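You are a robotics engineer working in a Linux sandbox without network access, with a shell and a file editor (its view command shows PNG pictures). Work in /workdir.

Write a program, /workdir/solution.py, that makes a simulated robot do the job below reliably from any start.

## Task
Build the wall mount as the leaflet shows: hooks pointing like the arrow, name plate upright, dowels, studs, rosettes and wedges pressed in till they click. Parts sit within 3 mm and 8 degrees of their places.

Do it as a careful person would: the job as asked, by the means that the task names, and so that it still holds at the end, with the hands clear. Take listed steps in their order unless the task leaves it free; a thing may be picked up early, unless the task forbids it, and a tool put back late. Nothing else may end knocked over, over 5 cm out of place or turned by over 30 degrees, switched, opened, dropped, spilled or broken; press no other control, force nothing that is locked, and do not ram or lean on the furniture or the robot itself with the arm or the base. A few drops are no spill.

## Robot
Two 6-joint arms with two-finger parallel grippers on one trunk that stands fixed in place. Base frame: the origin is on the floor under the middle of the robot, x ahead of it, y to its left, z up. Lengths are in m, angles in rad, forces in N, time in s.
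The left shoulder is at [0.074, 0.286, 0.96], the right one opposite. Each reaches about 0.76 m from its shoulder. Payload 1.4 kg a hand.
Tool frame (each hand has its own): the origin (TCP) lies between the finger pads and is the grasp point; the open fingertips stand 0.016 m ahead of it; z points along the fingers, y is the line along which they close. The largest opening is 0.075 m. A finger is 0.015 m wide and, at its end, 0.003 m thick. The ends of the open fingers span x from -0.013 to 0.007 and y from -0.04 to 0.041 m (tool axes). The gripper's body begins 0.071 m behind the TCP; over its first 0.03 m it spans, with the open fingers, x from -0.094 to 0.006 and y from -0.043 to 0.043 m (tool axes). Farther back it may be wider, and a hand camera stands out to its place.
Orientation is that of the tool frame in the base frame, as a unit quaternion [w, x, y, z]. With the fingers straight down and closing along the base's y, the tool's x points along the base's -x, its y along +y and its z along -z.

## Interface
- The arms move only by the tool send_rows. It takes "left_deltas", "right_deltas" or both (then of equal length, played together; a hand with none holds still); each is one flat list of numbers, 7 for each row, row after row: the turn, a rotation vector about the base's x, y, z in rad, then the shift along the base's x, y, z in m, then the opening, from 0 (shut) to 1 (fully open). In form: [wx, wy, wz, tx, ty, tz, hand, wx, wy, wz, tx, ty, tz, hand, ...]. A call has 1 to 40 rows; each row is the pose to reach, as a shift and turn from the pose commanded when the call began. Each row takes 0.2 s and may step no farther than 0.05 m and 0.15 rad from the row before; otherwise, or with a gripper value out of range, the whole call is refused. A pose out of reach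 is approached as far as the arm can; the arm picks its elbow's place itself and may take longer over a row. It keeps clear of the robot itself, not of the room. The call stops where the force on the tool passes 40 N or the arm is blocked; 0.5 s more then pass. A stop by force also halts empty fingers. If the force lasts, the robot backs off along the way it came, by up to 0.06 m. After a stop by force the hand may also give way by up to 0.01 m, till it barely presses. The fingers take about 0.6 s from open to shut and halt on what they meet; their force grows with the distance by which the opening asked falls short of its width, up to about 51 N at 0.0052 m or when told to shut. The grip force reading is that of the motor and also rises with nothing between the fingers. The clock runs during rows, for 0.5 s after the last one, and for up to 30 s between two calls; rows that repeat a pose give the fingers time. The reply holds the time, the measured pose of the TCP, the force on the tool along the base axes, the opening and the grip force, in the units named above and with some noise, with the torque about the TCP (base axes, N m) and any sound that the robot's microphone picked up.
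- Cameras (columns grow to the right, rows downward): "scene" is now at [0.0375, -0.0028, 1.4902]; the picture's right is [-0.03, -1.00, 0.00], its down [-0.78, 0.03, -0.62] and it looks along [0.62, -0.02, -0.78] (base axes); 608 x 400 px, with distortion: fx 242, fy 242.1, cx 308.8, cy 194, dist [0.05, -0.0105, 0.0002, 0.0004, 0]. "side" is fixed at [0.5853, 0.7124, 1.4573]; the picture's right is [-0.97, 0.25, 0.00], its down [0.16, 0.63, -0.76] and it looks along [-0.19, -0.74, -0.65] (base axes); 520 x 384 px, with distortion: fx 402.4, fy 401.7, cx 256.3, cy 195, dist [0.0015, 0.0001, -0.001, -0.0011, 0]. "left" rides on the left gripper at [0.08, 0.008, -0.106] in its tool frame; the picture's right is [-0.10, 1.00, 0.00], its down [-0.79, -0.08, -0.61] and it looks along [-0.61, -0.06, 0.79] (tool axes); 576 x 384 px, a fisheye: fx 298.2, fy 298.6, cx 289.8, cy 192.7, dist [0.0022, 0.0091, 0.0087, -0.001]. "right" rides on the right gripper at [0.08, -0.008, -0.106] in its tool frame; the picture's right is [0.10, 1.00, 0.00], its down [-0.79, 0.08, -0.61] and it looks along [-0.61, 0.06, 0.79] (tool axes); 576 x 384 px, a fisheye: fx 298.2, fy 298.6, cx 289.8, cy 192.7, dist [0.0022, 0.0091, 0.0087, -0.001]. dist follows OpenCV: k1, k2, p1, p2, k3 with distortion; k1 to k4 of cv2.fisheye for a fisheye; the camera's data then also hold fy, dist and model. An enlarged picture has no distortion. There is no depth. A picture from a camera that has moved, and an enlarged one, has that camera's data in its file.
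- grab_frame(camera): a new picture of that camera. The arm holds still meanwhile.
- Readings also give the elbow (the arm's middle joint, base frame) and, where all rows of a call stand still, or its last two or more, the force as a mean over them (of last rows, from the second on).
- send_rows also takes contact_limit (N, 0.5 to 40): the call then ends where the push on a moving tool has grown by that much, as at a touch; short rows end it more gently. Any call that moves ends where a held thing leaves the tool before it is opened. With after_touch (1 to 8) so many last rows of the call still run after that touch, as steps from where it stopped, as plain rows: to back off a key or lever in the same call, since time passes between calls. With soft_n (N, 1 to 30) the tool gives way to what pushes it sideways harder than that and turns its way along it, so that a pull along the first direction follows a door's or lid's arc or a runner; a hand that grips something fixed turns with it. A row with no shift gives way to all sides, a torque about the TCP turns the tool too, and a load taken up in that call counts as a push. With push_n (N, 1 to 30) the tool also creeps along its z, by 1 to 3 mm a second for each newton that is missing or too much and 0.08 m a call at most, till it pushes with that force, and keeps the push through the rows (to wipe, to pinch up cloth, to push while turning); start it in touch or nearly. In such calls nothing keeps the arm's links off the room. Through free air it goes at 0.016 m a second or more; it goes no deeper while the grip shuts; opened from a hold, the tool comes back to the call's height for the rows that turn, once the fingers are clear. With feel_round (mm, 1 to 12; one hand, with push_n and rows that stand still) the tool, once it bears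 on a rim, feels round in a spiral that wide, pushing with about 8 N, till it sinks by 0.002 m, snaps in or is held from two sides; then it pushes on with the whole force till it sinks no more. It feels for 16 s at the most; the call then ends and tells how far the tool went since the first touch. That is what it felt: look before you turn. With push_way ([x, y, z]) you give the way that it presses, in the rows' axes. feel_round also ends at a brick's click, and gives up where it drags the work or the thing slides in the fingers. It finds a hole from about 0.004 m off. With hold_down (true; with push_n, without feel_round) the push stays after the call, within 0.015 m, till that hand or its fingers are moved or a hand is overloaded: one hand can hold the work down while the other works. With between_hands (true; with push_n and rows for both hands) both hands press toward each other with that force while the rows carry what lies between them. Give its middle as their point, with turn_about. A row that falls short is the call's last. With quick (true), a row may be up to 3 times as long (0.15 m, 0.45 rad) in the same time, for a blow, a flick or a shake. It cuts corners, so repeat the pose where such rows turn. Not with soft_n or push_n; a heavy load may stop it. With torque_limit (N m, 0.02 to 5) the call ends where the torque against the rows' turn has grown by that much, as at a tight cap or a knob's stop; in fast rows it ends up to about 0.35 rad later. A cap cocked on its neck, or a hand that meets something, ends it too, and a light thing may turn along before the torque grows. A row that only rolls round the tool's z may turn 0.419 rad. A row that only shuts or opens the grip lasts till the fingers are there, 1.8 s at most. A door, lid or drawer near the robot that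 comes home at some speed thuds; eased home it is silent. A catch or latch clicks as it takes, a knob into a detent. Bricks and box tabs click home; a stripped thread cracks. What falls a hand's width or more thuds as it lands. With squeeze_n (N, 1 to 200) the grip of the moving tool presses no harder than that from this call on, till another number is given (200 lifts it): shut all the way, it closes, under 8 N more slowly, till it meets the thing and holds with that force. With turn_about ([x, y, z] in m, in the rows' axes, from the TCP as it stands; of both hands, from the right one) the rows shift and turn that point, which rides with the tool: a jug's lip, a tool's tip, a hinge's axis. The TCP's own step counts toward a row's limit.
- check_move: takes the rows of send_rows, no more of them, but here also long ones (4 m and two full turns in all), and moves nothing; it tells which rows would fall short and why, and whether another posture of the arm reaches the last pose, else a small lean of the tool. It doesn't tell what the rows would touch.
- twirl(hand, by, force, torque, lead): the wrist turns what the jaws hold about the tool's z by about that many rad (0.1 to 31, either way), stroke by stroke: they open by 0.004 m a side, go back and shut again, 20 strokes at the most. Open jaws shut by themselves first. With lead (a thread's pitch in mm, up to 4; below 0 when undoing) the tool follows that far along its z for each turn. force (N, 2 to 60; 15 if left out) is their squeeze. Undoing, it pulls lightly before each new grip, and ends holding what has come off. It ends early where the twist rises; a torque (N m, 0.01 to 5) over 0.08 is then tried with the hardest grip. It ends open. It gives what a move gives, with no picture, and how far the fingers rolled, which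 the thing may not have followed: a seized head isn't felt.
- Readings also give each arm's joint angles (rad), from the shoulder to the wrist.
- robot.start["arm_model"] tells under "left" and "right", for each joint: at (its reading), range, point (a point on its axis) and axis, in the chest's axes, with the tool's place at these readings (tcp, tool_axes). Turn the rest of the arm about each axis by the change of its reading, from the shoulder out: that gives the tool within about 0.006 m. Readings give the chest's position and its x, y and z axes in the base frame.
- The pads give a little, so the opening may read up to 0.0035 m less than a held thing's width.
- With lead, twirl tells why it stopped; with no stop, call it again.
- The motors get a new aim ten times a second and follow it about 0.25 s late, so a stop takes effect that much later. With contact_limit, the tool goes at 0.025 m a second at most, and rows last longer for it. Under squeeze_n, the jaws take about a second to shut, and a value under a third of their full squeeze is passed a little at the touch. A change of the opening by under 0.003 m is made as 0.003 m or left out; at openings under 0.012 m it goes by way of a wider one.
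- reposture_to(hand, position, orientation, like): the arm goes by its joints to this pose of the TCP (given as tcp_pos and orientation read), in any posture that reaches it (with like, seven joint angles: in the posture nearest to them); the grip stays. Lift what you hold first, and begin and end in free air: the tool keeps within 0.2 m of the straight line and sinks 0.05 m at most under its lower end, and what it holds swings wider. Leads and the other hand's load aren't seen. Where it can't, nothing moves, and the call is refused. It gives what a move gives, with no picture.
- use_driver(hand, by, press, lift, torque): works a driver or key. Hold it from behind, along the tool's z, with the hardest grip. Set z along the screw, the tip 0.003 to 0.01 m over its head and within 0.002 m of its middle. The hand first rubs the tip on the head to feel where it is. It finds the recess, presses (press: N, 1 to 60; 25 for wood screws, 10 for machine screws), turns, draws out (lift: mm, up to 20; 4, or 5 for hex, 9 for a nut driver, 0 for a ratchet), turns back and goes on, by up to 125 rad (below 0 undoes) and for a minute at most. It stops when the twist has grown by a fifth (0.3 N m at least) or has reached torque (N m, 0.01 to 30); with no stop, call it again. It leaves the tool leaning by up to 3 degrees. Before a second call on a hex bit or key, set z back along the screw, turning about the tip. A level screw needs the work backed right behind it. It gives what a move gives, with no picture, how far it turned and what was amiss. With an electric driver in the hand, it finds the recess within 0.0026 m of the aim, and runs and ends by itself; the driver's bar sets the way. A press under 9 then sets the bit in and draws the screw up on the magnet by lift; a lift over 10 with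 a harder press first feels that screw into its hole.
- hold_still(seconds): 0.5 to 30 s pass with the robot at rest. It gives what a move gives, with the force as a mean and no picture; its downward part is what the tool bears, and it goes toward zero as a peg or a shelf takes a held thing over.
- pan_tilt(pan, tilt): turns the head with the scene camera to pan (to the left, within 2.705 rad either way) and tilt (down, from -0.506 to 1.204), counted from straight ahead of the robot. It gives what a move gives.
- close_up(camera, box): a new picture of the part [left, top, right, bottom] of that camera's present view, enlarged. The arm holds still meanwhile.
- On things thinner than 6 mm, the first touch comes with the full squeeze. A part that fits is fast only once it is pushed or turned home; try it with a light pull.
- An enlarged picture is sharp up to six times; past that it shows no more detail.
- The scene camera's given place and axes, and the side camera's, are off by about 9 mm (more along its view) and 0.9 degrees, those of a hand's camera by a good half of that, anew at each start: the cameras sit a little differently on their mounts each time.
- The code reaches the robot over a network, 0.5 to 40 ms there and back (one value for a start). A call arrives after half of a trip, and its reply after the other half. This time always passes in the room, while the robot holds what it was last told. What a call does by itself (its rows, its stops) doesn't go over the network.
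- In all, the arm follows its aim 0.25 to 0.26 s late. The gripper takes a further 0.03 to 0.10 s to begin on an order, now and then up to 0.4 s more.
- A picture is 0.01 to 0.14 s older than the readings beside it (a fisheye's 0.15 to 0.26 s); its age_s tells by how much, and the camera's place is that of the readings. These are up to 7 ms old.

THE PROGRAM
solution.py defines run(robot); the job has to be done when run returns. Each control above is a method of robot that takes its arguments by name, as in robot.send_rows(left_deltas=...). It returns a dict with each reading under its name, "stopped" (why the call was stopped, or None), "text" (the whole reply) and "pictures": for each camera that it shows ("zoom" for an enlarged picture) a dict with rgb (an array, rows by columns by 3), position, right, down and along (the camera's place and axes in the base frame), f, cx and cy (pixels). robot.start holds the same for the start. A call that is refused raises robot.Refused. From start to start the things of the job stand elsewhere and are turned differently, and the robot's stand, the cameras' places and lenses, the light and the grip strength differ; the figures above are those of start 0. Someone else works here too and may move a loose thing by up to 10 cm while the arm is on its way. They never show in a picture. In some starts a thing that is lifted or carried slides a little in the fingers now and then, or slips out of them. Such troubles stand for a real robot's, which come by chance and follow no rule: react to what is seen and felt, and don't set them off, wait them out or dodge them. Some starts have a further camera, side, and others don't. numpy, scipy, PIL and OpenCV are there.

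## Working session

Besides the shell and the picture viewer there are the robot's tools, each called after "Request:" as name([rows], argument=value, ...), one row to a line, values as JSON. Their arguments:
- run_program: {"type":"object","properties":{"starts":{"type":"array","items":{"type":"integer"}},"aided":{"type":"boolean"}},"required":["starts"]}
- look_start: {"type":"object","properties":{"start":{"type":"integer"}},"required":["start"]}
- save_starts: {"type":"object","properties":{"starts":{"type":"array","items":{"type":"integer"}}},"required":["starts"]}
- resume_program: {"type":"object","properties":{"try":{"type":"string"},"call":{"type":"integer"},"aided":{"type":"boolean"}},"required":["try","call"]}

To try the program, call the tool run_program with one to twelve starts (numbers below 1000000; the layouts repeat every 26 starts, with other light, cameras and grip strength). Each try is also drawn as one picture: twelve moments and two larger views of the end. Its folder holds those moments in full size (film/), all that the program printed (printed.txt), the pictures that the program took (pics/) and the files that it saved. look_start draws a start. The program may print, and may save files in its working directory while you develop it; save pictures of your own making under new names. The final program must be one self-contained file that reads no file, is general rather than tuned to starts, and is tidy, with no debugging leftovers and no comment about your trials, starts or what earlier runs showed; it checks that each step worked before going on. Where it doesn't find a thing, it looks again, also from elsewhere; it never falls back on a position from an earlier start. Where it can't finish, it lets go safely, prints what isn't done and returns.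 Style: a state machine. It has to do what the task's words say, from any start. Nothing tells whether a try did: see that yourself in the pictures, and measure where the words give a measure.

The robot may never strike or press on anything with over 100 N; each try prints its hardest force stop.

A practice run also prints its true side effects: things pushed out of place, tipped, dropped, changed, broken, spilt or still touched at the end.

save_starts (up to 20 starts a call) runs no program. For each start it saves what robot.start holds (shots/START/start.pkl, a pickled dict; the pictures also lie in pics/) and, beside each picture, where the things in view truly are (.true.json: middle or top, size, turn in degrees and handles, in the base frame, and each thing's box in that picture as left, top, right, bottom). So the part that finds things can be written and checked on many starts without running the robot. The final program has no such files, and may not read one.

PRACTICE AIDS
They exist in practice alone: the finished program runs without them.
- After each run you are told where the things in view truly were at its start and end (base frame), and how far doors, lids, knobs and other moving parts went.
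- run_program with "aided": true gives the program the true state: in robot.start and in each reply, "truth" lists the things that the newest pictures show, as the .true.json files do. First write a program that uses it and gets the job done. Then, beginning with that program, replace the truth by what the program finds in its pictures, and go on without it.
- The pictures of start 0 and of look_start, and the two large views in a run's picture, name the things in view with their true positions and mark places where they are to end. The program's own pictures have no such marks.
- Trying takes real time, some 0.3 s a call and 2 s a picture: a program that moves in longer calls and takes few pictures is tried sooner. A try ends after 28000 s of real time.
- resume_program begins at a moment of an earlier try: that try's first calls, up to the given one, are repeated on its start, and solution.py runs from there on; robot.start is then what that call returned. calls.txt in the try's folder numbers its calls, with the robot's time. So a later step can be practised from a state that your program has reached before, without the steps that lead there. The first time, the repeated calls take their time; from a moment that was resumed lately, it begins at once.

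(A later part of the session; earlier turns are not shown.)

View /workdir/v/a.png

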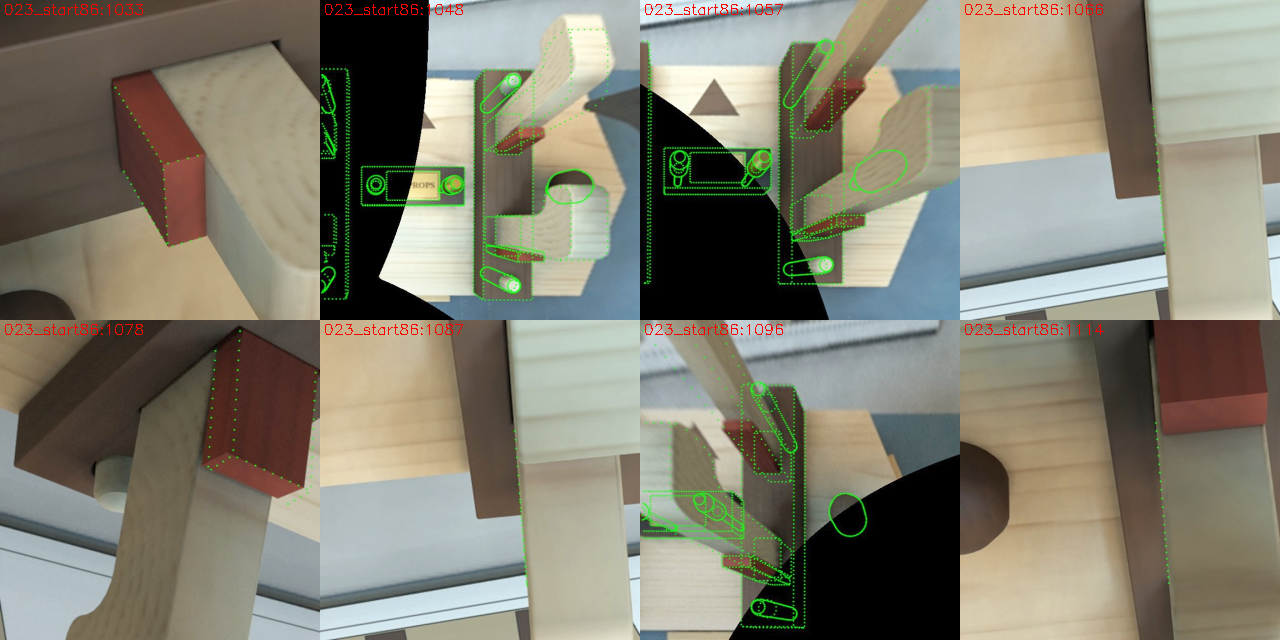

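```bash
cd /workdir && ls && wc -l src/*.py
```

```text
build.py
crop.py
ed.py
exp
fake.txt
inject.txt
kin.py
lg
lib.py
limit.txt
mont.py
noinspect.txt
ortho.py
pics
py
runs
shots
shove.txt
solution.py
src
start0
tr
truth.py
v
    19 src/00_head.py
    98 src/05_dev.py
    69 src/10_poses.py
   191 src/20_shapes.py
   224 src/30_views.py
    82 src/40_tray.py
   121 src/42_parts.py
    61 src/43_relief.py
    99 src/45_gripper.py
   168 src/46_grips.py
   192 src/50_arms.py
   339 src/55_finding.py
   297 src/58_planning.py
   234 src/60_rig.py
   146 src/62_holding.py
   119 src/65_bench.py
   582 src/70_job.py
  3041 total
```

```bash
cd /workdir && cat src/55_finding.py
```

```text
# ---------------------------------------------------------------- finding the parts

# Tones are log(red / green), log(blue / green) and log(green) under white light: their means and spreads.
TONES = {name: np.array(tone, np.float32) for name, tone in {
    "mat": ((-0.79, 0.72, -1.57), (0.12, 0.12, 0.45)), "table": ((-0.3, 0.37, -0.9), (0.08, 0.07, 0.45)),
    "board": ((0.03, -0.08, -0.05), (0.07, 0.12, 0.2)), "wood": ((0.0, -0.1, -1.2), (0.16, 0.22, 0.8)),
    "pale": ((-0.12, 0.04, -0.9), (0.17, 0.13, 0.9)), "walnut": ((0.2, 0.05, -2.5), (0.17, 0.15, 0.6)),
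    "slate": ((-0.1, 0.3, -2.4), (0.16, 0.16, 0.55)), "brass": ((0.25, -0.95, -1.7), (0.22, 0.4, 1.0)),
    "red": ((1.3, -0.15, -3.0), (0.35, 0.25, 0.7))}.items()}
GROUNDS = ("table", "mat", "board", "wood")
COLOURS = ("pale", "walnut", "slate", "brass", "red")
WAYS = 8
LETTERS = "MY PROPS"
Guess = namedtuple("Guess", "score pose")


def best_first(guesses):
    return sorted(guesses, key=lambda guess: -guess.score)


def tone_match(tones, mean, spread):
    """The log-likelihood of each tone."""
    return -0.5 * (((tones - mean) / spread) ** 2).sum(-1) - np.log(spread).sum()


class Evidence:
    """What a view straight down tells at each spot: how likely each colour of part is, which edges run there, and
    whether it has changed since an earlier view from the same place."""
    GRAIN = 1.2 * MM

    def __init__(self, view, covers, earlier=None):
        self.view = view
        self.zoom = view.eye[2] / view.focal[0] / self.GRAIN
        small = cv2.resize(view.light, None, fx=self.zoom, fy=self.zoom, interpolation=cv2.INTER_AREA)
        light = np.log(small + 0.004)
        tones = np.stack([light[..., 0] - light[..., 1], light[..., 2] - light[..., 1], light[..., 1]], -1)
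        self.shown = cv2.erode((small.max(2) > 0).astype(np.uint8), np.ones((5, 5), np.uint8)) > 0
        for shape, T in covers:
            self.shown &= ~self.covered(shape, T)
        self.ground = self.grounds()
        plain = int(((self.ground == 1) & self.shown).sum() > 2000)
        tones -= np.median(tones[(self.ground == plain) & self.shown], axis=0) - TONES[GROUNDS[plain]][0]
        usual = np.max([self.ground_match(tones, k) for k in range(len(GROUNDS))], axis=0)
        matches = {colour: tone_match(tones, *TONES[colour]) for colour in COLOURS}
        self.likely = {}
        for colour in COLOURS:
            rival = np.max([usual] + [matches[c] for c in COLOURS if c != colour], axis=0)
            self.likely[colour] = sum(share * np.tanh((matches[colour] - np.maximum(other, -4)) / 3)
                                      for share, other in ((0.65, usual), (0.35, rival)))
        self.likely["slate"] = np.maximum(self.likely["slate"], self.likely["brass"])
        self.light = np.log(small + 0.03)
        self.steps = self.edge_strengths(self.light)
        self.changed = np.zeros(self.shown.shape, np.float32) if earlier is None else self.changes(earlier)
        table, arrow = np.zeros((2, *self.shown.shape), np.uint8)
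        self.paint(table, box_corners(TABLE_TOP[:2], (-TABLE_TOP[2], TABLE_TOP[2]), [TABLE]), 1)
        self.paint(arrow, np.c_[ARROW, np.full(3, BOARD)], 1)
        self.free = {kind: self.shown & (table > 0) for kind in KINDS}
        self.take_out(arrow > 0, flat=True)

    def changes(self, earlier):
        step = cv2.GaussianBlur(self.light - earlier, (0, 0), 0.8)
        drift = median_filter(step[::8, ::8], (15, 15, 1))
        step = np.linalg.norm(step - cv2.resize(drift, step.shape[1::-1]), axis=2)
        return np.tanh(step / (3 * np.median(step) + 0.03) - 1)

    def take_out(self, spots, flat):
        """Notes that a known thing shows at these spots. If it is dark and flat, a small part may yet lie on it."""
        for kind, free in self.free.items():
            if not flat or kind in (BATTEN, PLATE):
                free &= ~spots
            elif kind.colour in ("walnut", "brass"):
                free &= ~spots | (self.changed > 0)

    def pixels(self, points):
        return (self.view.project(points) + 0.5) * self.zoom - 0.5

    def paint(self, canvas, corners, value):
        hull = cv2.convexHull((np.clip(self.pixels(corners), -4000, 4000) * 8).round().astype(np.int32))
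        cv2.fillConvexPoly(canvas, hull, value, shift=3)

    def grounds(self):
        """Which of GROUNDS each spot shows where no part stands."""
        ground = np.zeros(self.shown.shape, np.uint8)
        self.paint(ground, TRAY.solids[0].corners, 1)
        for solid in TRAY.solids[1:]:
            self.paint(ground, solid.corners, 3)
        for solid in TRAY.solids[1:]:
            self.paint(ground, solid.corners[solid.corners[:, 2] > MM], 2)
        for mouth in TRAY.mouths:
            self.paint(ground, mouth, 3)
        return ground

    def ground_match(self, tones, index):
        """How well each tone suits one of GROUNDS, whose tint is taken from the spots around."""
        mean, spread = TONES[GROUNDS[index]]
        region = (self.ground == index) & self.shown
        few = tones[::4, ::4]
        local = np.broadcast_to(mean, few.shape)
        for width in (2.5, 1.5):
            weight = (region[::4, ::4] * np.exp(-0.5 * (((few - local) / spread / width) ** 2).sum(-1)))[..., None]
            sums = cv2.GaussianBlur(np.dstack([few * weight, weight]).astype(np.float32), (0, 0), 12)
            local = (sums[..., :3] + 0.003 * mean) / (sums[..., 3:] + 0.003)
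        local = cv2.resize(local, region.shape[::-1])
        shade = np.clip(tones[..., 2] - local[..., 2], -0.6, 0)
        local[..., 2] += shade
        near = cv2.dilate(region.astype(np.uint8), np.ones((3, 3), np.uint8)) > 0
        return np.where(near, tone_match(tones, local, spread * np.float32((1, 1, 0.6))) + 2 * shade, -20)

    @staticmethod
    def edge_strengths(light):
        right, down = (cv2.Sobel(light, cv2.CV_32F, *way, scale=1 / 8) for way in ((1, 0), (0, 1)))
        xx, xy, yy = (right * right).sum(2), (right * down).sum(2), (down * down).sum(2)
        steps = []
        for angle in np.arange(WAYS) * np.pi / WAYS:
            c, s = np.float32(np.cos(angle)), np.float32(np.sin(angle))
            across = c * c * xx + 2 * c * s * xy + s * s * yy
            beside = np.zeros((3, 3), np.uint8)
            beside[1 + round(s), 1 + round(c)] = beside[1 - round(s), 1 - round(c)] = 1
            ridge = (across >= cv2.dilate(across, beside)) * across / (across + 3 * (xx + yy - across) + 0.07 ** 2)
            near = cv2.dilate(ridge, None)
            steps.append(np.max([ridge, 0.85 * near, 0.4 * cv2.dilate(near, None)], axis=0))
        return np.array(steps)

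    def covered(self, shape, T):
        """The spots that a thing covers."""
        covered = np.zeros(self.shown.shape, np.uint8)
        for solid in shape.solids:
            self.paint(covered, apply(T, solid.corners), 1)
        return cv2.dilate(covered, None) > 0

    def newly_likely(self, kind):
        return np.clip(self.likely[kind.colour] + np.where(self.changed > 0, 0.9, 0.4) * self.changed, -1, 1)

    def spots(self, kind, count):
        """Points of the mat's plane over which the kind's colour shows most."""
        width = kind.shape.size / 5 / self.GRAIN
        amount, edges = (cv2.GaussianBlur(layer * self.free[kind], (0, 0), width)
                         for layer in (np.maximum(self.newly_likely(kind), 0), self.steps.max(0)))
        amount *= np.minimum(edges / 0.3, 1)
        found = []
        for _ in range(count):
            _, most, _, (column, row) = cv2.minMaxLoc(amount)
            if most < 0.08:
                break
            cv2.circle(amount, (column, row), int(width * 2.5), 0, -1)
            offset = ((np.array([column, row]) + 0.5) / self.zoom - 0.5 - self.view.middle) * self.zoom * self.GRAIN
            found.append(np.r_[self.view.eye[:2] - offset[::-1], 0])
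        return found

    def stencil(self, kind, T, others=()):
        """Points on the edges of a part, within it and around it, with the layer that tests each and its weight."""
        line = outline(self.view, kind.shape, T, others)
        every = slice(None, None, len(line.points) // 70 + 1)
        points, out, contour = line.points[every], line.out[every], line.contour[every]
        across = self.pixels(points + out * 1e-4) - self.pixels(points)
        ways = np.round(np.arctan2(across[:, 1], across[:, 0]) / np.pi * WAYS).astype(int) % WAYS
        groups = [(points, ways, 1.0), ((points - out * 2.4 * MM)[contour], WAYS, 0.45),
                  (0.4 * points[contour][::2] + 0.6 * apply(T, kind.shape.middle), WAYS, 0.25),
                  ((points + out * 2.8 * MM)[contour], WAYS + 1, 0.5)]
        return (np.vstack([p for p, _, _ in groups]), np.concatenate([np.broadcast_to(k, len(p)) for p, k, _ in groups]),
                np.concatenate([np.full(len(p), weight / (len(p) + 3)) for p, _, weight in groups]))

    def layers(self, kind, new=False):
        """The layers that test a stencil; a new part is expected where the view has changed."""
        likely = self.likely[kind.colour]
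        inside = self.newly_likely(kind) if new else likely
        return np.concatenate([self.steps - 0.3, [inside, -np.maximum(likely, 0)]]) * self.free[kind]

    def scores(self, layers, stencil, shifts):
        """How well a stencil fits, for each pair of these shifts along x and along y."""
        points, layer, weight = stencil
        _, rows, columns = layers.shape
        moves = -np.outer(self.view.eye[2] / (self.view.eye[2] - points[:, 2]), shifts) / self.GRAIN
        column, row = (np.clip(start[:, None] + moves + 0.5, 0, size - 1).astype(np.int32)
                       for start, size in zip(self.pixels(points).T, (columns, rows)))
        index = ((layer[:, None] * rows + row) * columns)[:, :, None] + column[:, None, :]
        return np.tensordot(weight.astype(np.float32), layers.take(index), 1)

    def best_shift(self, kind, layers, T, shifts):
        """The score and the pose of the best shift of this pose."""
        scores = self.scores(layers, self.stencil(kind, T), shifts)
        i, j = np.unravel_index(scores.argmax(), scores.shape)
        return Guess(scores[i, j], shifted(T, (shifts[i], shifts[j], 0)))

    def guesses(self, kind, rests, layers, spot, level):
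        """Near a spot, for each of these ways to rest: the best pose, and the best that faces elsewhere."""
        size, eye = kind.shape.size, self.view.eye
        step = max(self.GRAIN, size / 40)
        spread = np.array([cv2.dilate(layer, None, iterations=int(step / self.GRAIN / 2)) for layer in layers])
        found = []
        for rest in rests:
            height = level + apply(rest.pose, kind.shape.middle)[2]
            x, y, _ = spot + (eye - spot) * height / eye[2]
            yaws = np.linspace(0, rest.period, int(rest.period * size / step / 7) + 1, endpoint=False)
            rough = best_first(self.best_shift(kind, spread, flat_pose(x, y, level, yaw) @ rest.pose,
                                               np.arange(-16, 17) * step) for yaw in yaws)
            elsewhere = [guess for guess in rough if apart(guess.pose, rough[0].pose)[1] > 2] if rest.period > 4 else []
            turns = np.linspace(-0.6, 0.6, 5) * rest.period / len(yaws) if rest.period else [0]
            for _, T in rough[:1] + elsewhere[:1]:
                poses = [nudged(T, np.r_[0, 0, 0, 0, 0, turn], apply(T, kind.shape.middle)) for turn in turns]
                found += best_first(self.best_shift(kind, layers, U, np.linspace(-2, 2, 13) * step) for U in poses)[:1]
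        return best_first(found)


def read_label(view, T):
    """The name plate's pose, turned as its label shows or face down if there is none; and how clearly that is told."""
    if FAKE[0]: return (T if T[2, 2] < 0 else T @ pose(EZ * 9 * MM, rotation(EY * np.pi))), 1.0  # dev
    letters = np.zeros((60, 400), np.uint8)
    cv2.putText(letters, LETTERS, (0, 50), cv2.FONT_HERSHEY_TRIPLEX, 2, 255, 4)
    x, y, wide, high = cv2.boundingRect(letters)
    letters = np.pad(cv2.resize(letters[y:y + high, x:x + wide], (148, 20), interpolation=cv2.INTER_AREA), 6)
    letters = cv2.GaussianBlur(letters.astype(np.float32), (0, 0), 2)
    if T[2, 2] < 0:
        T = T @ pose(EZ * 9 * MM, rotation(EY * np.pi))
    spots = box_corners(np.arange(24, -25, -1) * MM / 4, np.arange(85, -86, -1) * MM / 4, [9 * MM])
    label = sample(view.blurred(0.5), view.project(apply(T, spots))).reshape(49, 171, 3)
    rim = sample(view.blurred(0.5), view.project(apply(T, box_corners((-0.009, 0.009), (-0.034, 0.034), [9 * MM]))))
    if np.percentile(label[..., 0], 80) < 2 * np.median(rim[:, 0]):
        return T @ pose(EZ * 9 * MM, rotation(EY * np.pi)), 1.0
    upright, turned = (cv2.matchTemplate(-label[::way, ::way, 1], letters, cv2.TM_CCOEFF_NORMED).max()
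                       for way in (1, -1))
    return T @ flat_pose(0, 0, 0, 0 if upright > turned else np.pi), abs(upright - turned)


def likely_moves(shift, rise, tilt, turn):
    return np.diag([shift, shift, rise, tilt, tilt, turn])


def footings(kind, T, eye, relief):
    """The poses that look like T from the eye and in which the part stands on something."""
    ray = apply(T, kind.shape.middle) - eye
    lowest = apply(T, kind.shape.corners)[:, 2].min()
    poses = shifted(T, np.outer(np.arange(TABLE - MM, 40 * MM, 0.5 * MM) - lowest, ray / ray[2]))
    miss = np.abs(relief.clearance(apply(poses, kind.shape.skin)))
    dips = (miss < 2 * MM) & (miss <= np.r_[miss[1:], 1]) & (miss < np.r_[1, miss[:-1]])
    return poses[dips][:3]


def overhang(kind, T, relief):
    """How far the part's middle lies beyond the points on which it stands."""
    points = apply(T, kind.shape.skin)
    heights = points[:, 2] - relief.at(points)
    touching = cv2.convexHull(points[heights < heights.min() + 2 * MM, :2].astype(np.float32))
    return max(0.0, -cv2.pointPolygonTest(touching, tuple(apply(T, kind.shape.middle)[:2]), True))


def looks_the_same(part, T):
    far, turn = apart(alike(part.kind, T), part.pose)
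    return ((far < 5 * MM) & (turn < 20 * DEG)).any()


class Finder:
    """Finds and checks parts in a view straight down. The doubts are parts that a closer look did not bear out;
    the places are those in which a part may be found besides its seats."""

    def __init__(self, view, known, covers, doubts=(), earlier=None, places=()):
        self.view, self.doubts, self.places, self.evidence = view, doubts, places, Evidence(view, covers, earlier)
        self.covers = [(TRAY, np.eye(4)), *covers]
        self.parts = []
        for part in known:
            self.accept(part)

    def accept(self, part):
        self.parts.append(part)
        self.evidence.take_out(self.evidence.covered(part.kind.shape, part.pose), part.kind in (BATTEN, PLATE))

    def hiding(self, kind, T):
        """The things that may hide a part at this pose."""
        middle = apply(T, kind.shape.middle)
        return self.covers + shapes_of(part for part in self.parts if np.linalg.norm(part.middle - middle) < 0.2)

    def share_shown(self, kind, T):
        points = outline(self.view, kind.shape, T, self.hiding(kind, T)).points
        shown = sample(self.evidence.shown.astype(np.uint8), self.evidence.pixels(points)).sum()
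        return shown / len(kind.shape.seen_from(apply(inverse(T), self.view.eye)))

    def confirm(self, part):
        """How well the view bears a part out where it was last seen; None if that spot is hidden."""
        if self.share_shown(part.kind, part.pose) < 0.45:
            return None
        return self.rate(part.kind, part.pose, self.evidence.layers(part.kind)).merit

    def unchanged(self, part):
        """Whether the view shows the same as the earlier one where the part is."""
        return sample(self.evidence.changed, self.evidence.pixels(part.skin)).mean() < -0.2

    def rate(self, kind, T, layers, relief=None):
        """The part fitted to the picture from this pose on, with its merit; with a relief, it is stood on that."""
        others = self.hiding(kind, T)
        moves, doubt = likely_moves(0.5 * MM, 1e-5, 1 * DEG, 2 * DEG), 0.0
        if relief is not None:
            uneven = overhang(kind, T, relief) > 2 * MM or np.ptp(relief.at(apply(T, kind.shape.skin))) > 5 * MM
            moves = likely_moves(3 * MM, 1e-5, (8 if uneven and abs(T[2, 2]) < 0.99 else 0.3) * DEG, 8 * DEG)
        T, support = fit_pose([self.view], kind.shape, T, moves, others, (3 * MM, 1.5 * MM))
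        if relief is not None:
            T = min([*footings(kind, T, self.view.eye, relief)] or [T], key=lambda U: apart(U, T)[0])
            doubt = abs(relief.clearance(apply(T, kind.shape.skin))) * 30 + overhang(kind, T, relief) * 20
            doubt = min(doubt, 0.3) + (0.1 if T[2, 2] > 0.99 else 0.2)
        score = self.evidence.scores(layers, self.evidence.stencil(kind, T, others), np.zeros(1))[0, 0]
        doubt += 0.2 * sum(other.kind is kind and looks_the_same(other, T) for other in self.doubts)
        shown = min(1.0, 1.6 * self.share_shown(kind, T))
        return Part(kind, T, (score + support.mean()) * shown - 0.3 - doubt)

    def best_near(self, kind, rests, spot, layers, relief):
        level = np.median(BARE_TRAY.at(spot + box_corners(*[np.linspace(-0.02, 0.02, 5)] * 2, [0])))
        guesses = self.evidence.guesses(kind, rests, layers, spot, level)
        rated = [self.rate(kind, U, layers, relief) for score, T in guesses if score > max(0, guesses[0].score - 0.3)
                 for U in [*footings(kind, T, self.view.eye, relief)] or [T]]
        seats = [*kind.seats, *(place.pose for place in self.places if place.kind is kind)]
        rated += [self.rate(kind, T, layers) for T in seats if np.linalg.norm(T[:3, 3] - spot) < 0.05]
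        best = max(rated, key=lambda part: part.merit, default=Part(kind, np.eye(4), -1))
        if kind is PLATE and abs(best.pose[2, 2]) > 0.7:
            best.pose, clear = read_label(self.view, best.pose)
            log("label", clear)  # dev
        return best

    def find(self, kind, count, least, hints=()):
        """Takes up to so many further parts of a kind into self.parts; it looks at the hinted points in any case."""
        relief, eye = BARE_TRAY.plus(shapes_of(self.parts)).grown(-1), self.view.eye
        hints = [eye + (hint - eye) * eye[2] / (eye[2] - hint[2]) for hint in hints]
        tried = []
        for _ in range(count):
            layers = self.evidence.layers(kind, new=True)
            for spot in hints + self.evidence.spots(kind, count + 6):
                if any(part.merit > 0.85 for _, part in tried):
                    break
                if all(np.linalg.norm(spot - other) > kind.shape.size / 5 for other, _ in tried):
                    tried.append((spot, self.best_near(kind, kind.rests, spot, layers, relief)))
            tried.sort(key=lambda entry: -entry[1].merit)
            found = [part for _, part in tried]
            if found and found[0].merit < 0.75:
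                found += [self.best_near(kind, kind.leans, spot, layers, relief) for spot, _ in tried[:2]]
            best = max(found, key=lambda part: part.merit, default=None)
            log("   ", kind.name, [round(float(p.merit), 2) for p in found])  # dev
            if best is None or best.merit < least:
                return
            self.accept(best)
            hints = []
            tried = [(spot, part) for spot, part in tried if np.linalg.norm(part.middle - best.middle) > kind.shape.size]
```

```bash
cd /workdir && cat src/70_job.py | head -330
```

```text
# ---------------------------------------------------------------- the job

State = enum.Enum("State", "PREPARE SURVEY CALIBRATE PLAN SEARCH EXAMINE APPROACH GRASP CARRY ALIGN DRAW ENTER PUSH "
                           "RELEASE CHECK PRESS SHOVE RECOVER FINISH")
# Tool poses of the left hand from which its camera sees the tray: place, yaw and tilt in degrees.
CALIBRATION_POSES = [((-0.1, 0.1, 0.17), 0, 35), ((-0.08, 0.12, 0.15), -80, 10), ((-0.12, 0, 0.16), -30, 20),
                     ((-0.1, 0.25, 0.15), 60, 15), ((-0.05, 0.3, 0.14), 0, 30)]
SEARCH_POSES = [((-0.02, 0.1, 0.2), 0, 0), ((0, 0.36, 0.2), 0, 0), ((0.1, 0.3, 0.2), 0, 15),
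                ((-0.1, 0.2, 0.2), -80, 0), ((-0.1, 0.45, 0.2), 60, 0)]
# How far along the line of sight, where the camera is least sure, a part is aimed off at each try to enter.
ENTRY_OFFSETS = np.array([0, 0, 0, -0.8, 0.8, -1.6, 1.6]) * MM
# How far behind its middle, away from the hook, a wedge is pressed at each try.
WEDGE_OFFSETS = np.array([3.2, 2.2, 4.2, 1.5, 3.2, 2.2]) * MM
MOST_SETBACKS = 60


class Job:
    """The state machine. Each state is a method that returns the next state; whatever goes wrong leads to RECOVER."""

    def __init__(self, robot):
        self.rig = Rig(robot)
        self.bench = None
        self.arm = self.part = self.transfer = self.target = self.held = self.in_hand = self.intended = None
        self.drifts = []
        self.setbacks = 0.0
        self.tries = Counter()

    def run(self):
        state = State.PREPARE
        state = resumed(self, state)  # dev
        while state:
            log("==", state.name, self.part and self.part.kind.name, "%.0f s, cpu %.0f, %d MB" % (time.time() - STARTED, time.process_time(), __import__("resource").getrusage(0).ru_maxrss / 1000))  # dev
            checkpoint(self, state)  # dev
            try:
                state = getattr(self, state.name.lower())()
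            except Exception as trouble:
                self.note(f"{state.name.lower()}: {trouble}")
                if not isinstance(trouble, Trouble): log("CRASH", __import__("traceback").format_exc())  # dev
                state = None if state is State.FINISH else State.RECOVER if self.bench else State.FINISH
            if state and self.setbacks > MOST_SETBACKS + (0 if self.held is None else 5):
                state = State.FINISH

    def note(self, setback):
        print(setback)
        self.setbacks += 1

    # ------------------------------------------------------------ looking

    def look(self, pressing=False):
        held = [] if self.held is None else [(self.part.kind.shape, self.held)]
        return self.rig.look(self.arm, self.bench.things(self.part if held else None), held, pressing)

    def fingers_in(self, view):
        """The gripper's shape and pose in a view of the hand's camera."""
        return gripper_shape(round(self.arm.gap / MM)), view.pose @ inverse(self.arm.mount)

    def hiding(self, view, part):
        """What may hide a part in a view of the hand's camera: the fingers, the tray, and other parts."""
        near = [other for other in self.bench.parts if other is not part
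                and np.linalg.norm(other.middle - view.eye) < np.linalg.norm(part.middle - view.eye) + 0.1]
        return [self.fingers_in(view), (TRAY, np.eye(4)), *shapes_of(near)]

    def shows(self, view, part):
        return share_shown(view, part.kind.shape, part.pose, self.hiding(view, part)) > 0.35

    def refit(self, part, wide, earlier=()):
        """Finds a part that stands by itself anew in a view of the hand's camera. Returns whether it is there."""
        close, others = self.rig.look_closely(self.arm, wide, part), self.hiding(wide, part)
        support, T = fit_at_rest(part, close, others, earlier, self.bench.open_places())
        log("refit", part.kind.name, short(difference(T, part.pose)), support, "at", (T[:3, 3] / MM).round(1))  # dev
        snap("refit", close, [(part.kind.shape, T)], others=others)  # dev
        if support < (0.35 if earlier or part.place or part.kind is HOOK
                      else max(0.53 - 0.06 * self.bench.doubted(part.kind), 0.35)):
            return False
        if part.place and T[2, 3] < part.place.pose[2, 3]:
            sight = wide.eye - part.middle
            T = shifted(T, sight * (part.place.pose - T)[2, 3] / max(sight[2], 0.04))
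        part.pose, part.seen_closely, part.doubtful = T, True, False
        return True

    def look_at_held(self, pressing=False):
        """Finds the part in the fingers anew, unless other parts hide it, and sets its pose. Returns the wide view."""
        if abs(self.held_width() - self.transfer.width) > 3 * MM:
            raise Trouble(f"the fingers are {self.arm.gap / MM:.1f} mm apart, which is not the part's width")
        view, part = self.look(pressing), self.part
        shape, tool, others = part.kind.shape, self.fingers_in(view)[1], self.hiding(view, part)
        part.pose = tool @ self.held
        shown = share_shown(view, shape, part.pose, others) / (share_shown(view, shape, part.pose, others[:2]) + 0.01)
        if shown < 0.48:
            log("held hidden", shown, "at", (part.pose[:3, 3] / MM).round(1))  # dev
            return view
        close, others[0] = self.rig.look_closely(self.arm, view, part), (gripper_shape(round(self.arm.gap / MM) + 0.8), tool)
        still = self.in_hand and keeps_still(close, self.in_hand, shape, part.pose, others[0])
        support, T = fit_in_fingers(close, shape, part.pose, tool, others, still, pressing, 0.3 * (1 - shown))
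        self.in_hand = close
        log("held", short(difference(inverse(tool) @ T, self.held)), support, shown, "still" if still else "moved", "at", (T[:3, 3] / MM).round(1), "axis", (T[:2, 2] / DEG).round(1))  # dev
        snap("held", close, [(part.kind.shape, T)], others=others)  # dev
        if support > 0.35:
            part.pose, self.held = T, inverse(tool) @ T
        elif not pressing:
            raise Trouble(f"the {part.kind.name} does not show in the fingers as it should")
        return view

    def held_width(self):
        return self.arm.gap + 1.5 * MM

    def look_from(self, arm, place, yaw, tilt):
        """Takes the arm to a pose that is given for the left hand. Returns its camera's view, or None."""
        self.take(arm)
        T = tool_pose(np.multiply(place, (1, arm.side, 1)), yaw * DEG * arm.side, tilt * DEG)
        self.rig.travel(arm, arm.within_reach(T), self.bench.relief(), FULL_GAP)
        if not arm.mount_known:
            self.rig.find_fingers(arm)
        return self.look() if arm.mount_known else None

    def take_stock(self, view, around, reach, hints=()):
        """Takes stock of the parts within that distance of a point, by a view of the hand's camera."""
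        flat = mosaic([view], *(around[:2, None] + (-reach, reach)), grain=0.5 * MM)
        self.bench.take_stock(flat, [self.fingers_in(view)], hints)

    def look_around(self, view):
        """Looks for the part in the rest of this view, since it is not where it was taken to be."""
        part, bench = self.part, self.bench
        self.note(f"The {part.kind.name} is not where it was taken to be.")
        bench.parts.remove(part)
        bench.doubts.append(part)
        missing = bench.missing(part.kind)
        self.take_stock(view, part.middle, 0.16, [part.middle])
        return State.PLAN if bench.missing(part.kind) < missing else State.SURVEY

    def check_guides(self, view):
        """Makes sure that the parts through and along which the held one is to go are in their places."""
        for guide in self.bench.guides_of(self.target.place):
            if self.shows(view, guide):
                T, weights = fit_pose([view], guide.kind.shape, guide.pose, likely_moves(1 * MM, 1e-5, 1e-4, 1 * DEG),
                                      self.hiding(view, guide), (4 * MM, 2 * MM, 0.8 * MM))
                log("guide", guide.kind.name, short(difference(T, guide.place.pose)), len(weights), weights.mean())  # dev
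                if weights.mean() > 0.25:
                    guide.pose = guide.pose if guide.kind is HOOK else T
                elif not self.tries[guide, self.target.place]:
                    self.tries[guide, self.target.place] += 1
                    raise Trouble(f"the {guide.kind.name} does not show in its place")

    # ------------------------------------------------------------ moving

    def take(self, arm):
        """Makes this the working arm, with the other one out of its way."""
        self.arm = arm
        for other in self.rig.arms:
            if other is not arm:
                self.rig.park(other, self.bench.relief)

    def plate_is_off(self):
        """Whether the held part is a stud for which the plate's hole lies too far beside the board's."""
        place = self.target.place
        return (self.part.kind is STUD and np.linalg.norm(self.bench.play_at(place)[:2]) > 1.3 * MM
                and self.tries["draw", place] < 5)

    def goal(self):
        """The pose in which the held part is to be let go; a stud has to pass both the plate and the board."""
        play = self.bench.play_at(self.target.place)
        if self.part.kind is STUD and not self.plate_is_off():
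            play = np.clip(0.3 * play, -0.4 * MM, 0.4 * MM)
        return nudged(self.target.pose, play)

    def over_mouth(self, height):
        """The held part's pose at that height over the one in which it begins to enter."""
        goal, place = self.goal(), self.target.place
        if place:
            return shifted(goal, place.mouth(height)[:3, 3] - self.target.pose[:3, 3])
        depth = -self.bench.relief(self.part).grown(2).clearance(apply(goal, self.part.kind.shape.skin))
        return shifted(goal, EZ * (max(depth, 0) + height))

    def allowance(self, view):
        """How far to aim beside the mouth: against the drift of tries that were blocked, and toward the wrist, from
        under which the tool swings away when a peg touches the rim."""
        part = self.part
        swing = 0.004 * ((self.arm.tool @ WRIST)[:3] - part.middle) * is_round(part.kind)
        guess = unit((part.middle - view.eye) * (1, 1, 0)) * ENTRY_OFFSETS[len(self.drifts)]
        return (guess - 0.8 * np.mean(self.drifts or [-swing / 0.8], axis=0)) * (1, 1, 0)

    def choose_release(self, places):
        """Plans anew where to let go of the part as it now lies in the fingers."""
        target = plan_release(self.transfer, self.held, places, self.bench.surroundings(self.part))
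        if target is None:
            raise Trouble(f"there is no room to put the {self.part.kind.name} down as it is held")
        self.target = target
        self.setbacks += 0.25
        log("release at", self.target.pose[:3, 3] / MM, lean(self.target.tool), bool(self.target.place))  # dev
        return State.CARRY

    def press_down(self, tool, clicks):
        for force in (17, 24, 30) if clicks else (2,):
            self.rig.bear(self.arm, tool, force)
            if self.rig.clicked:
                break

    def let_go(self, play):
        """Opens the fingers and draws them back from the part."""
        self.held = None
        self.rig.glide(self.arm, self.arm.tool @ pose(-EZ * self.transfer.retreat), wait=2,
                       opening=min((self.transfer.width + 2 * play) / FULL_GAP, 1.0))

    def set_down(self):
        """Lowers what the hand holds till it meets something, and lets it go."""
        arm = self.arm
        room = self.bench.relief(self.part).clearance(apply(arm.tool, hand_points(arm.gap)))
        self.rig.glide(arm, shifted(arm.aim, -EZ * max(room - 2 * MM, 0)), stride=3 * MM, contact_limit=8)
        self.let_go(4 * MM)

    def hover(self, arm, down, height):
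        """Brings the shut fingers to that height over a pose in which they touch a part, steering by the camera."""
        self.take(arm)
        self.intended, goal = down, shifted(down, EZ * height)
        self.rig.travel(arm, arm.raised(goal, goal[2, 3] + 0.025), self.bench.relief(), 0.0)
        self.rig.clicked = False
        self.look()
        back = arm.run_up(goal, self.bench.relief().grown(2), hand_points(0.0))
        for share in (0.8, 0.5, 0.5, 0.5):
            if self.rig.creep(arm, goal, back, contact_limit=15):
                raise Trouble(f"the fingers met something above the {self.part.kind.name}")
            self.look()
            arm.make_up(goal, share)
            log("miss", short(difference(arm.tool, goal)))  # dev
            if np.linalg.norm((arm.tool - goal)[:2, 3]) < 0.9 * MM:
                break

    def after_push(self):
        """A click tells that the part is home; without one, it takes a look."""
        if not (self.part.place.clicks and self.rig.clicked):
            return State.CHECK
        self.part.pose, self.part.home = self.part.place.pose, True
        log("placed", self.part.kind.name, "clicked")  # dev
        return State.SURVEY

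    # ------------------------------------------------------------ states

    def prepare(self):
        """Finds the tray and the leaflet with the head camera."""
        if self.bench is None:
            for arm in self.rig.arms:
                self.rig.follow(arm, [arm.parked])
        for pan, tilt in ((0.0, 1.0), (0.1, 0.9), (-0.1, 1.1)):
            self.rig.call("pan_tilt", pan=pan, tilt=tilt)
            if self.rig.find_tray():
                self.bench = Bench(self.rig.arms, find_leaflet(self.rig.head), self.bench and self.bench.parts)
                return State.SURVEY
        raise Trouble("the tray is not to be seen")

    def survey(self):
        """Takes stock of the parts with the head camera."""
        self.part = self.intended = None
        self.take(None)
        view = self.rig.overview()
        if view is None:
            self.note("The tray is not where it was seen.")
            return State.PREPARE
        self.bench.take_stock(view)
        return State.PLAN if all(arm.calibrated for arm in self.rig.arms) else State.CALIBRATE

    def calibrate(self):
        """Learns how each arm's readings err, from views of the tray."""
        for arm in self.rig.arms:
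            for lookout in CALIBRATION_POSES * 2:
                if not arm.calibrated:
                    self.look_from(arm, *lookout)
            if not arm.calibrated:
                raise Trouble(f"the {arm.hand} hand's camera does not find the tray or the fingers")
        self.bench.ground = self.bench.fixed_things(self.rig.arms)
        return State.PLAN

    def plan(self):
        """Chooses the part to be dealt with next, and what to do with it."""
        bench, places = self.bench, self.bench.open_places()
        self.transfer = None
        while self.rig.pops:
            bench.loosen_near(self.rig.pops.pop())
        self.part = next((part for part in bench.parts if part.doubtful), None)
        if self.part:
            return State.EXAMINE
        bench.settle()
        self.part = next((part for part in bench.parts if part.place and not part.home), None)
        if self.part:
            return State.PRESS
        if places and give_up(self, places[0].kind): return State.PLAN  # dev
        if not places:
            return State.FINISH
        kind = places[0].kind
        parts = (bench.strays() if self.tries["shove", kind] < 4 else []) or bench.loose(kind)
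        if not parts:
            return State.SEARCH
        self.transfer = bench.next_transfer(parts, places, self.rig.arms)
        if self.transfer and try_shove(self): return State.SHOVE  # dev
        if self.transfer is None:
            self.part = min(parts, key=lambda part: part.seen_closely)
            return State.SHOVE if self.part.seen_closely else State.EXAMINE
        self.part, self.target = self.transfer.part, self.transfer.target
        self.part.pose = self.transfer.source.pose
        self.setbacks += 0 if self.target.place else 0.25 if self.transfer.cost < 9 else 1
        log("plan", self.transfer.arm.hand, self.transfer.cost, "width", self.transfer.width / MM, *[(lean(s.tool), s.play / MM, (s.pose[:3, 3] / MM).round(1)) for s in (self.transfer.source, self.target)], "grip", (inverse(self.part.pose) @ self.transfer.source.tool)[:3, 3] / MM)  # dev
        return State.APPROACH

    def search(self):
        """Looks for a missing part with a hand's camera, from another pose each time."""
        kind = self.bench.open_places()[0].kind
        sweep, turn = divmod(self.tries["search", kind], len(SEARCH_POSES))
        self.tries["search", kind] += 1
        if sweep == 4:
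            self.note(f"No loose {kind.name} is to be seen.")
            return State.FINISH
        view = self.look_from(self.rig.arms[sweep % 2], *SEARCH_POSES[turn])
        self.take_stock(view, self.arm.tool[:3, 3], 0.25)
        return State.SURVEY if turn == len(SEARCH_POSES) - 1 else State.PLAN

    def examine(self):
        """Takes a hand's camera to where it sees the part well."""
        self.tries["examine", self.part] += 1
        self.setbacks += 0.25
        found = plan_look(self.part, self.rig.arms, self.bench.surroundings())
        if found is None or self.tries["examine", self.part] > 8:
            self.part.seen_closely, self.part.doubtful = True, False
            return State.PLAN
        arm, self.intended = found
        log("examine", arm.hand, lean(self.intended), self.intended[:3, 3] / MM)  # dev
        self.take(arm)
        self.rig.travel(arm, self.intended, self.bench.relief(), FULL_GAP)
        return State.CHECK

    def approach(self):
        """Comes down to the part in two steps, and finds it anew at each."""
```

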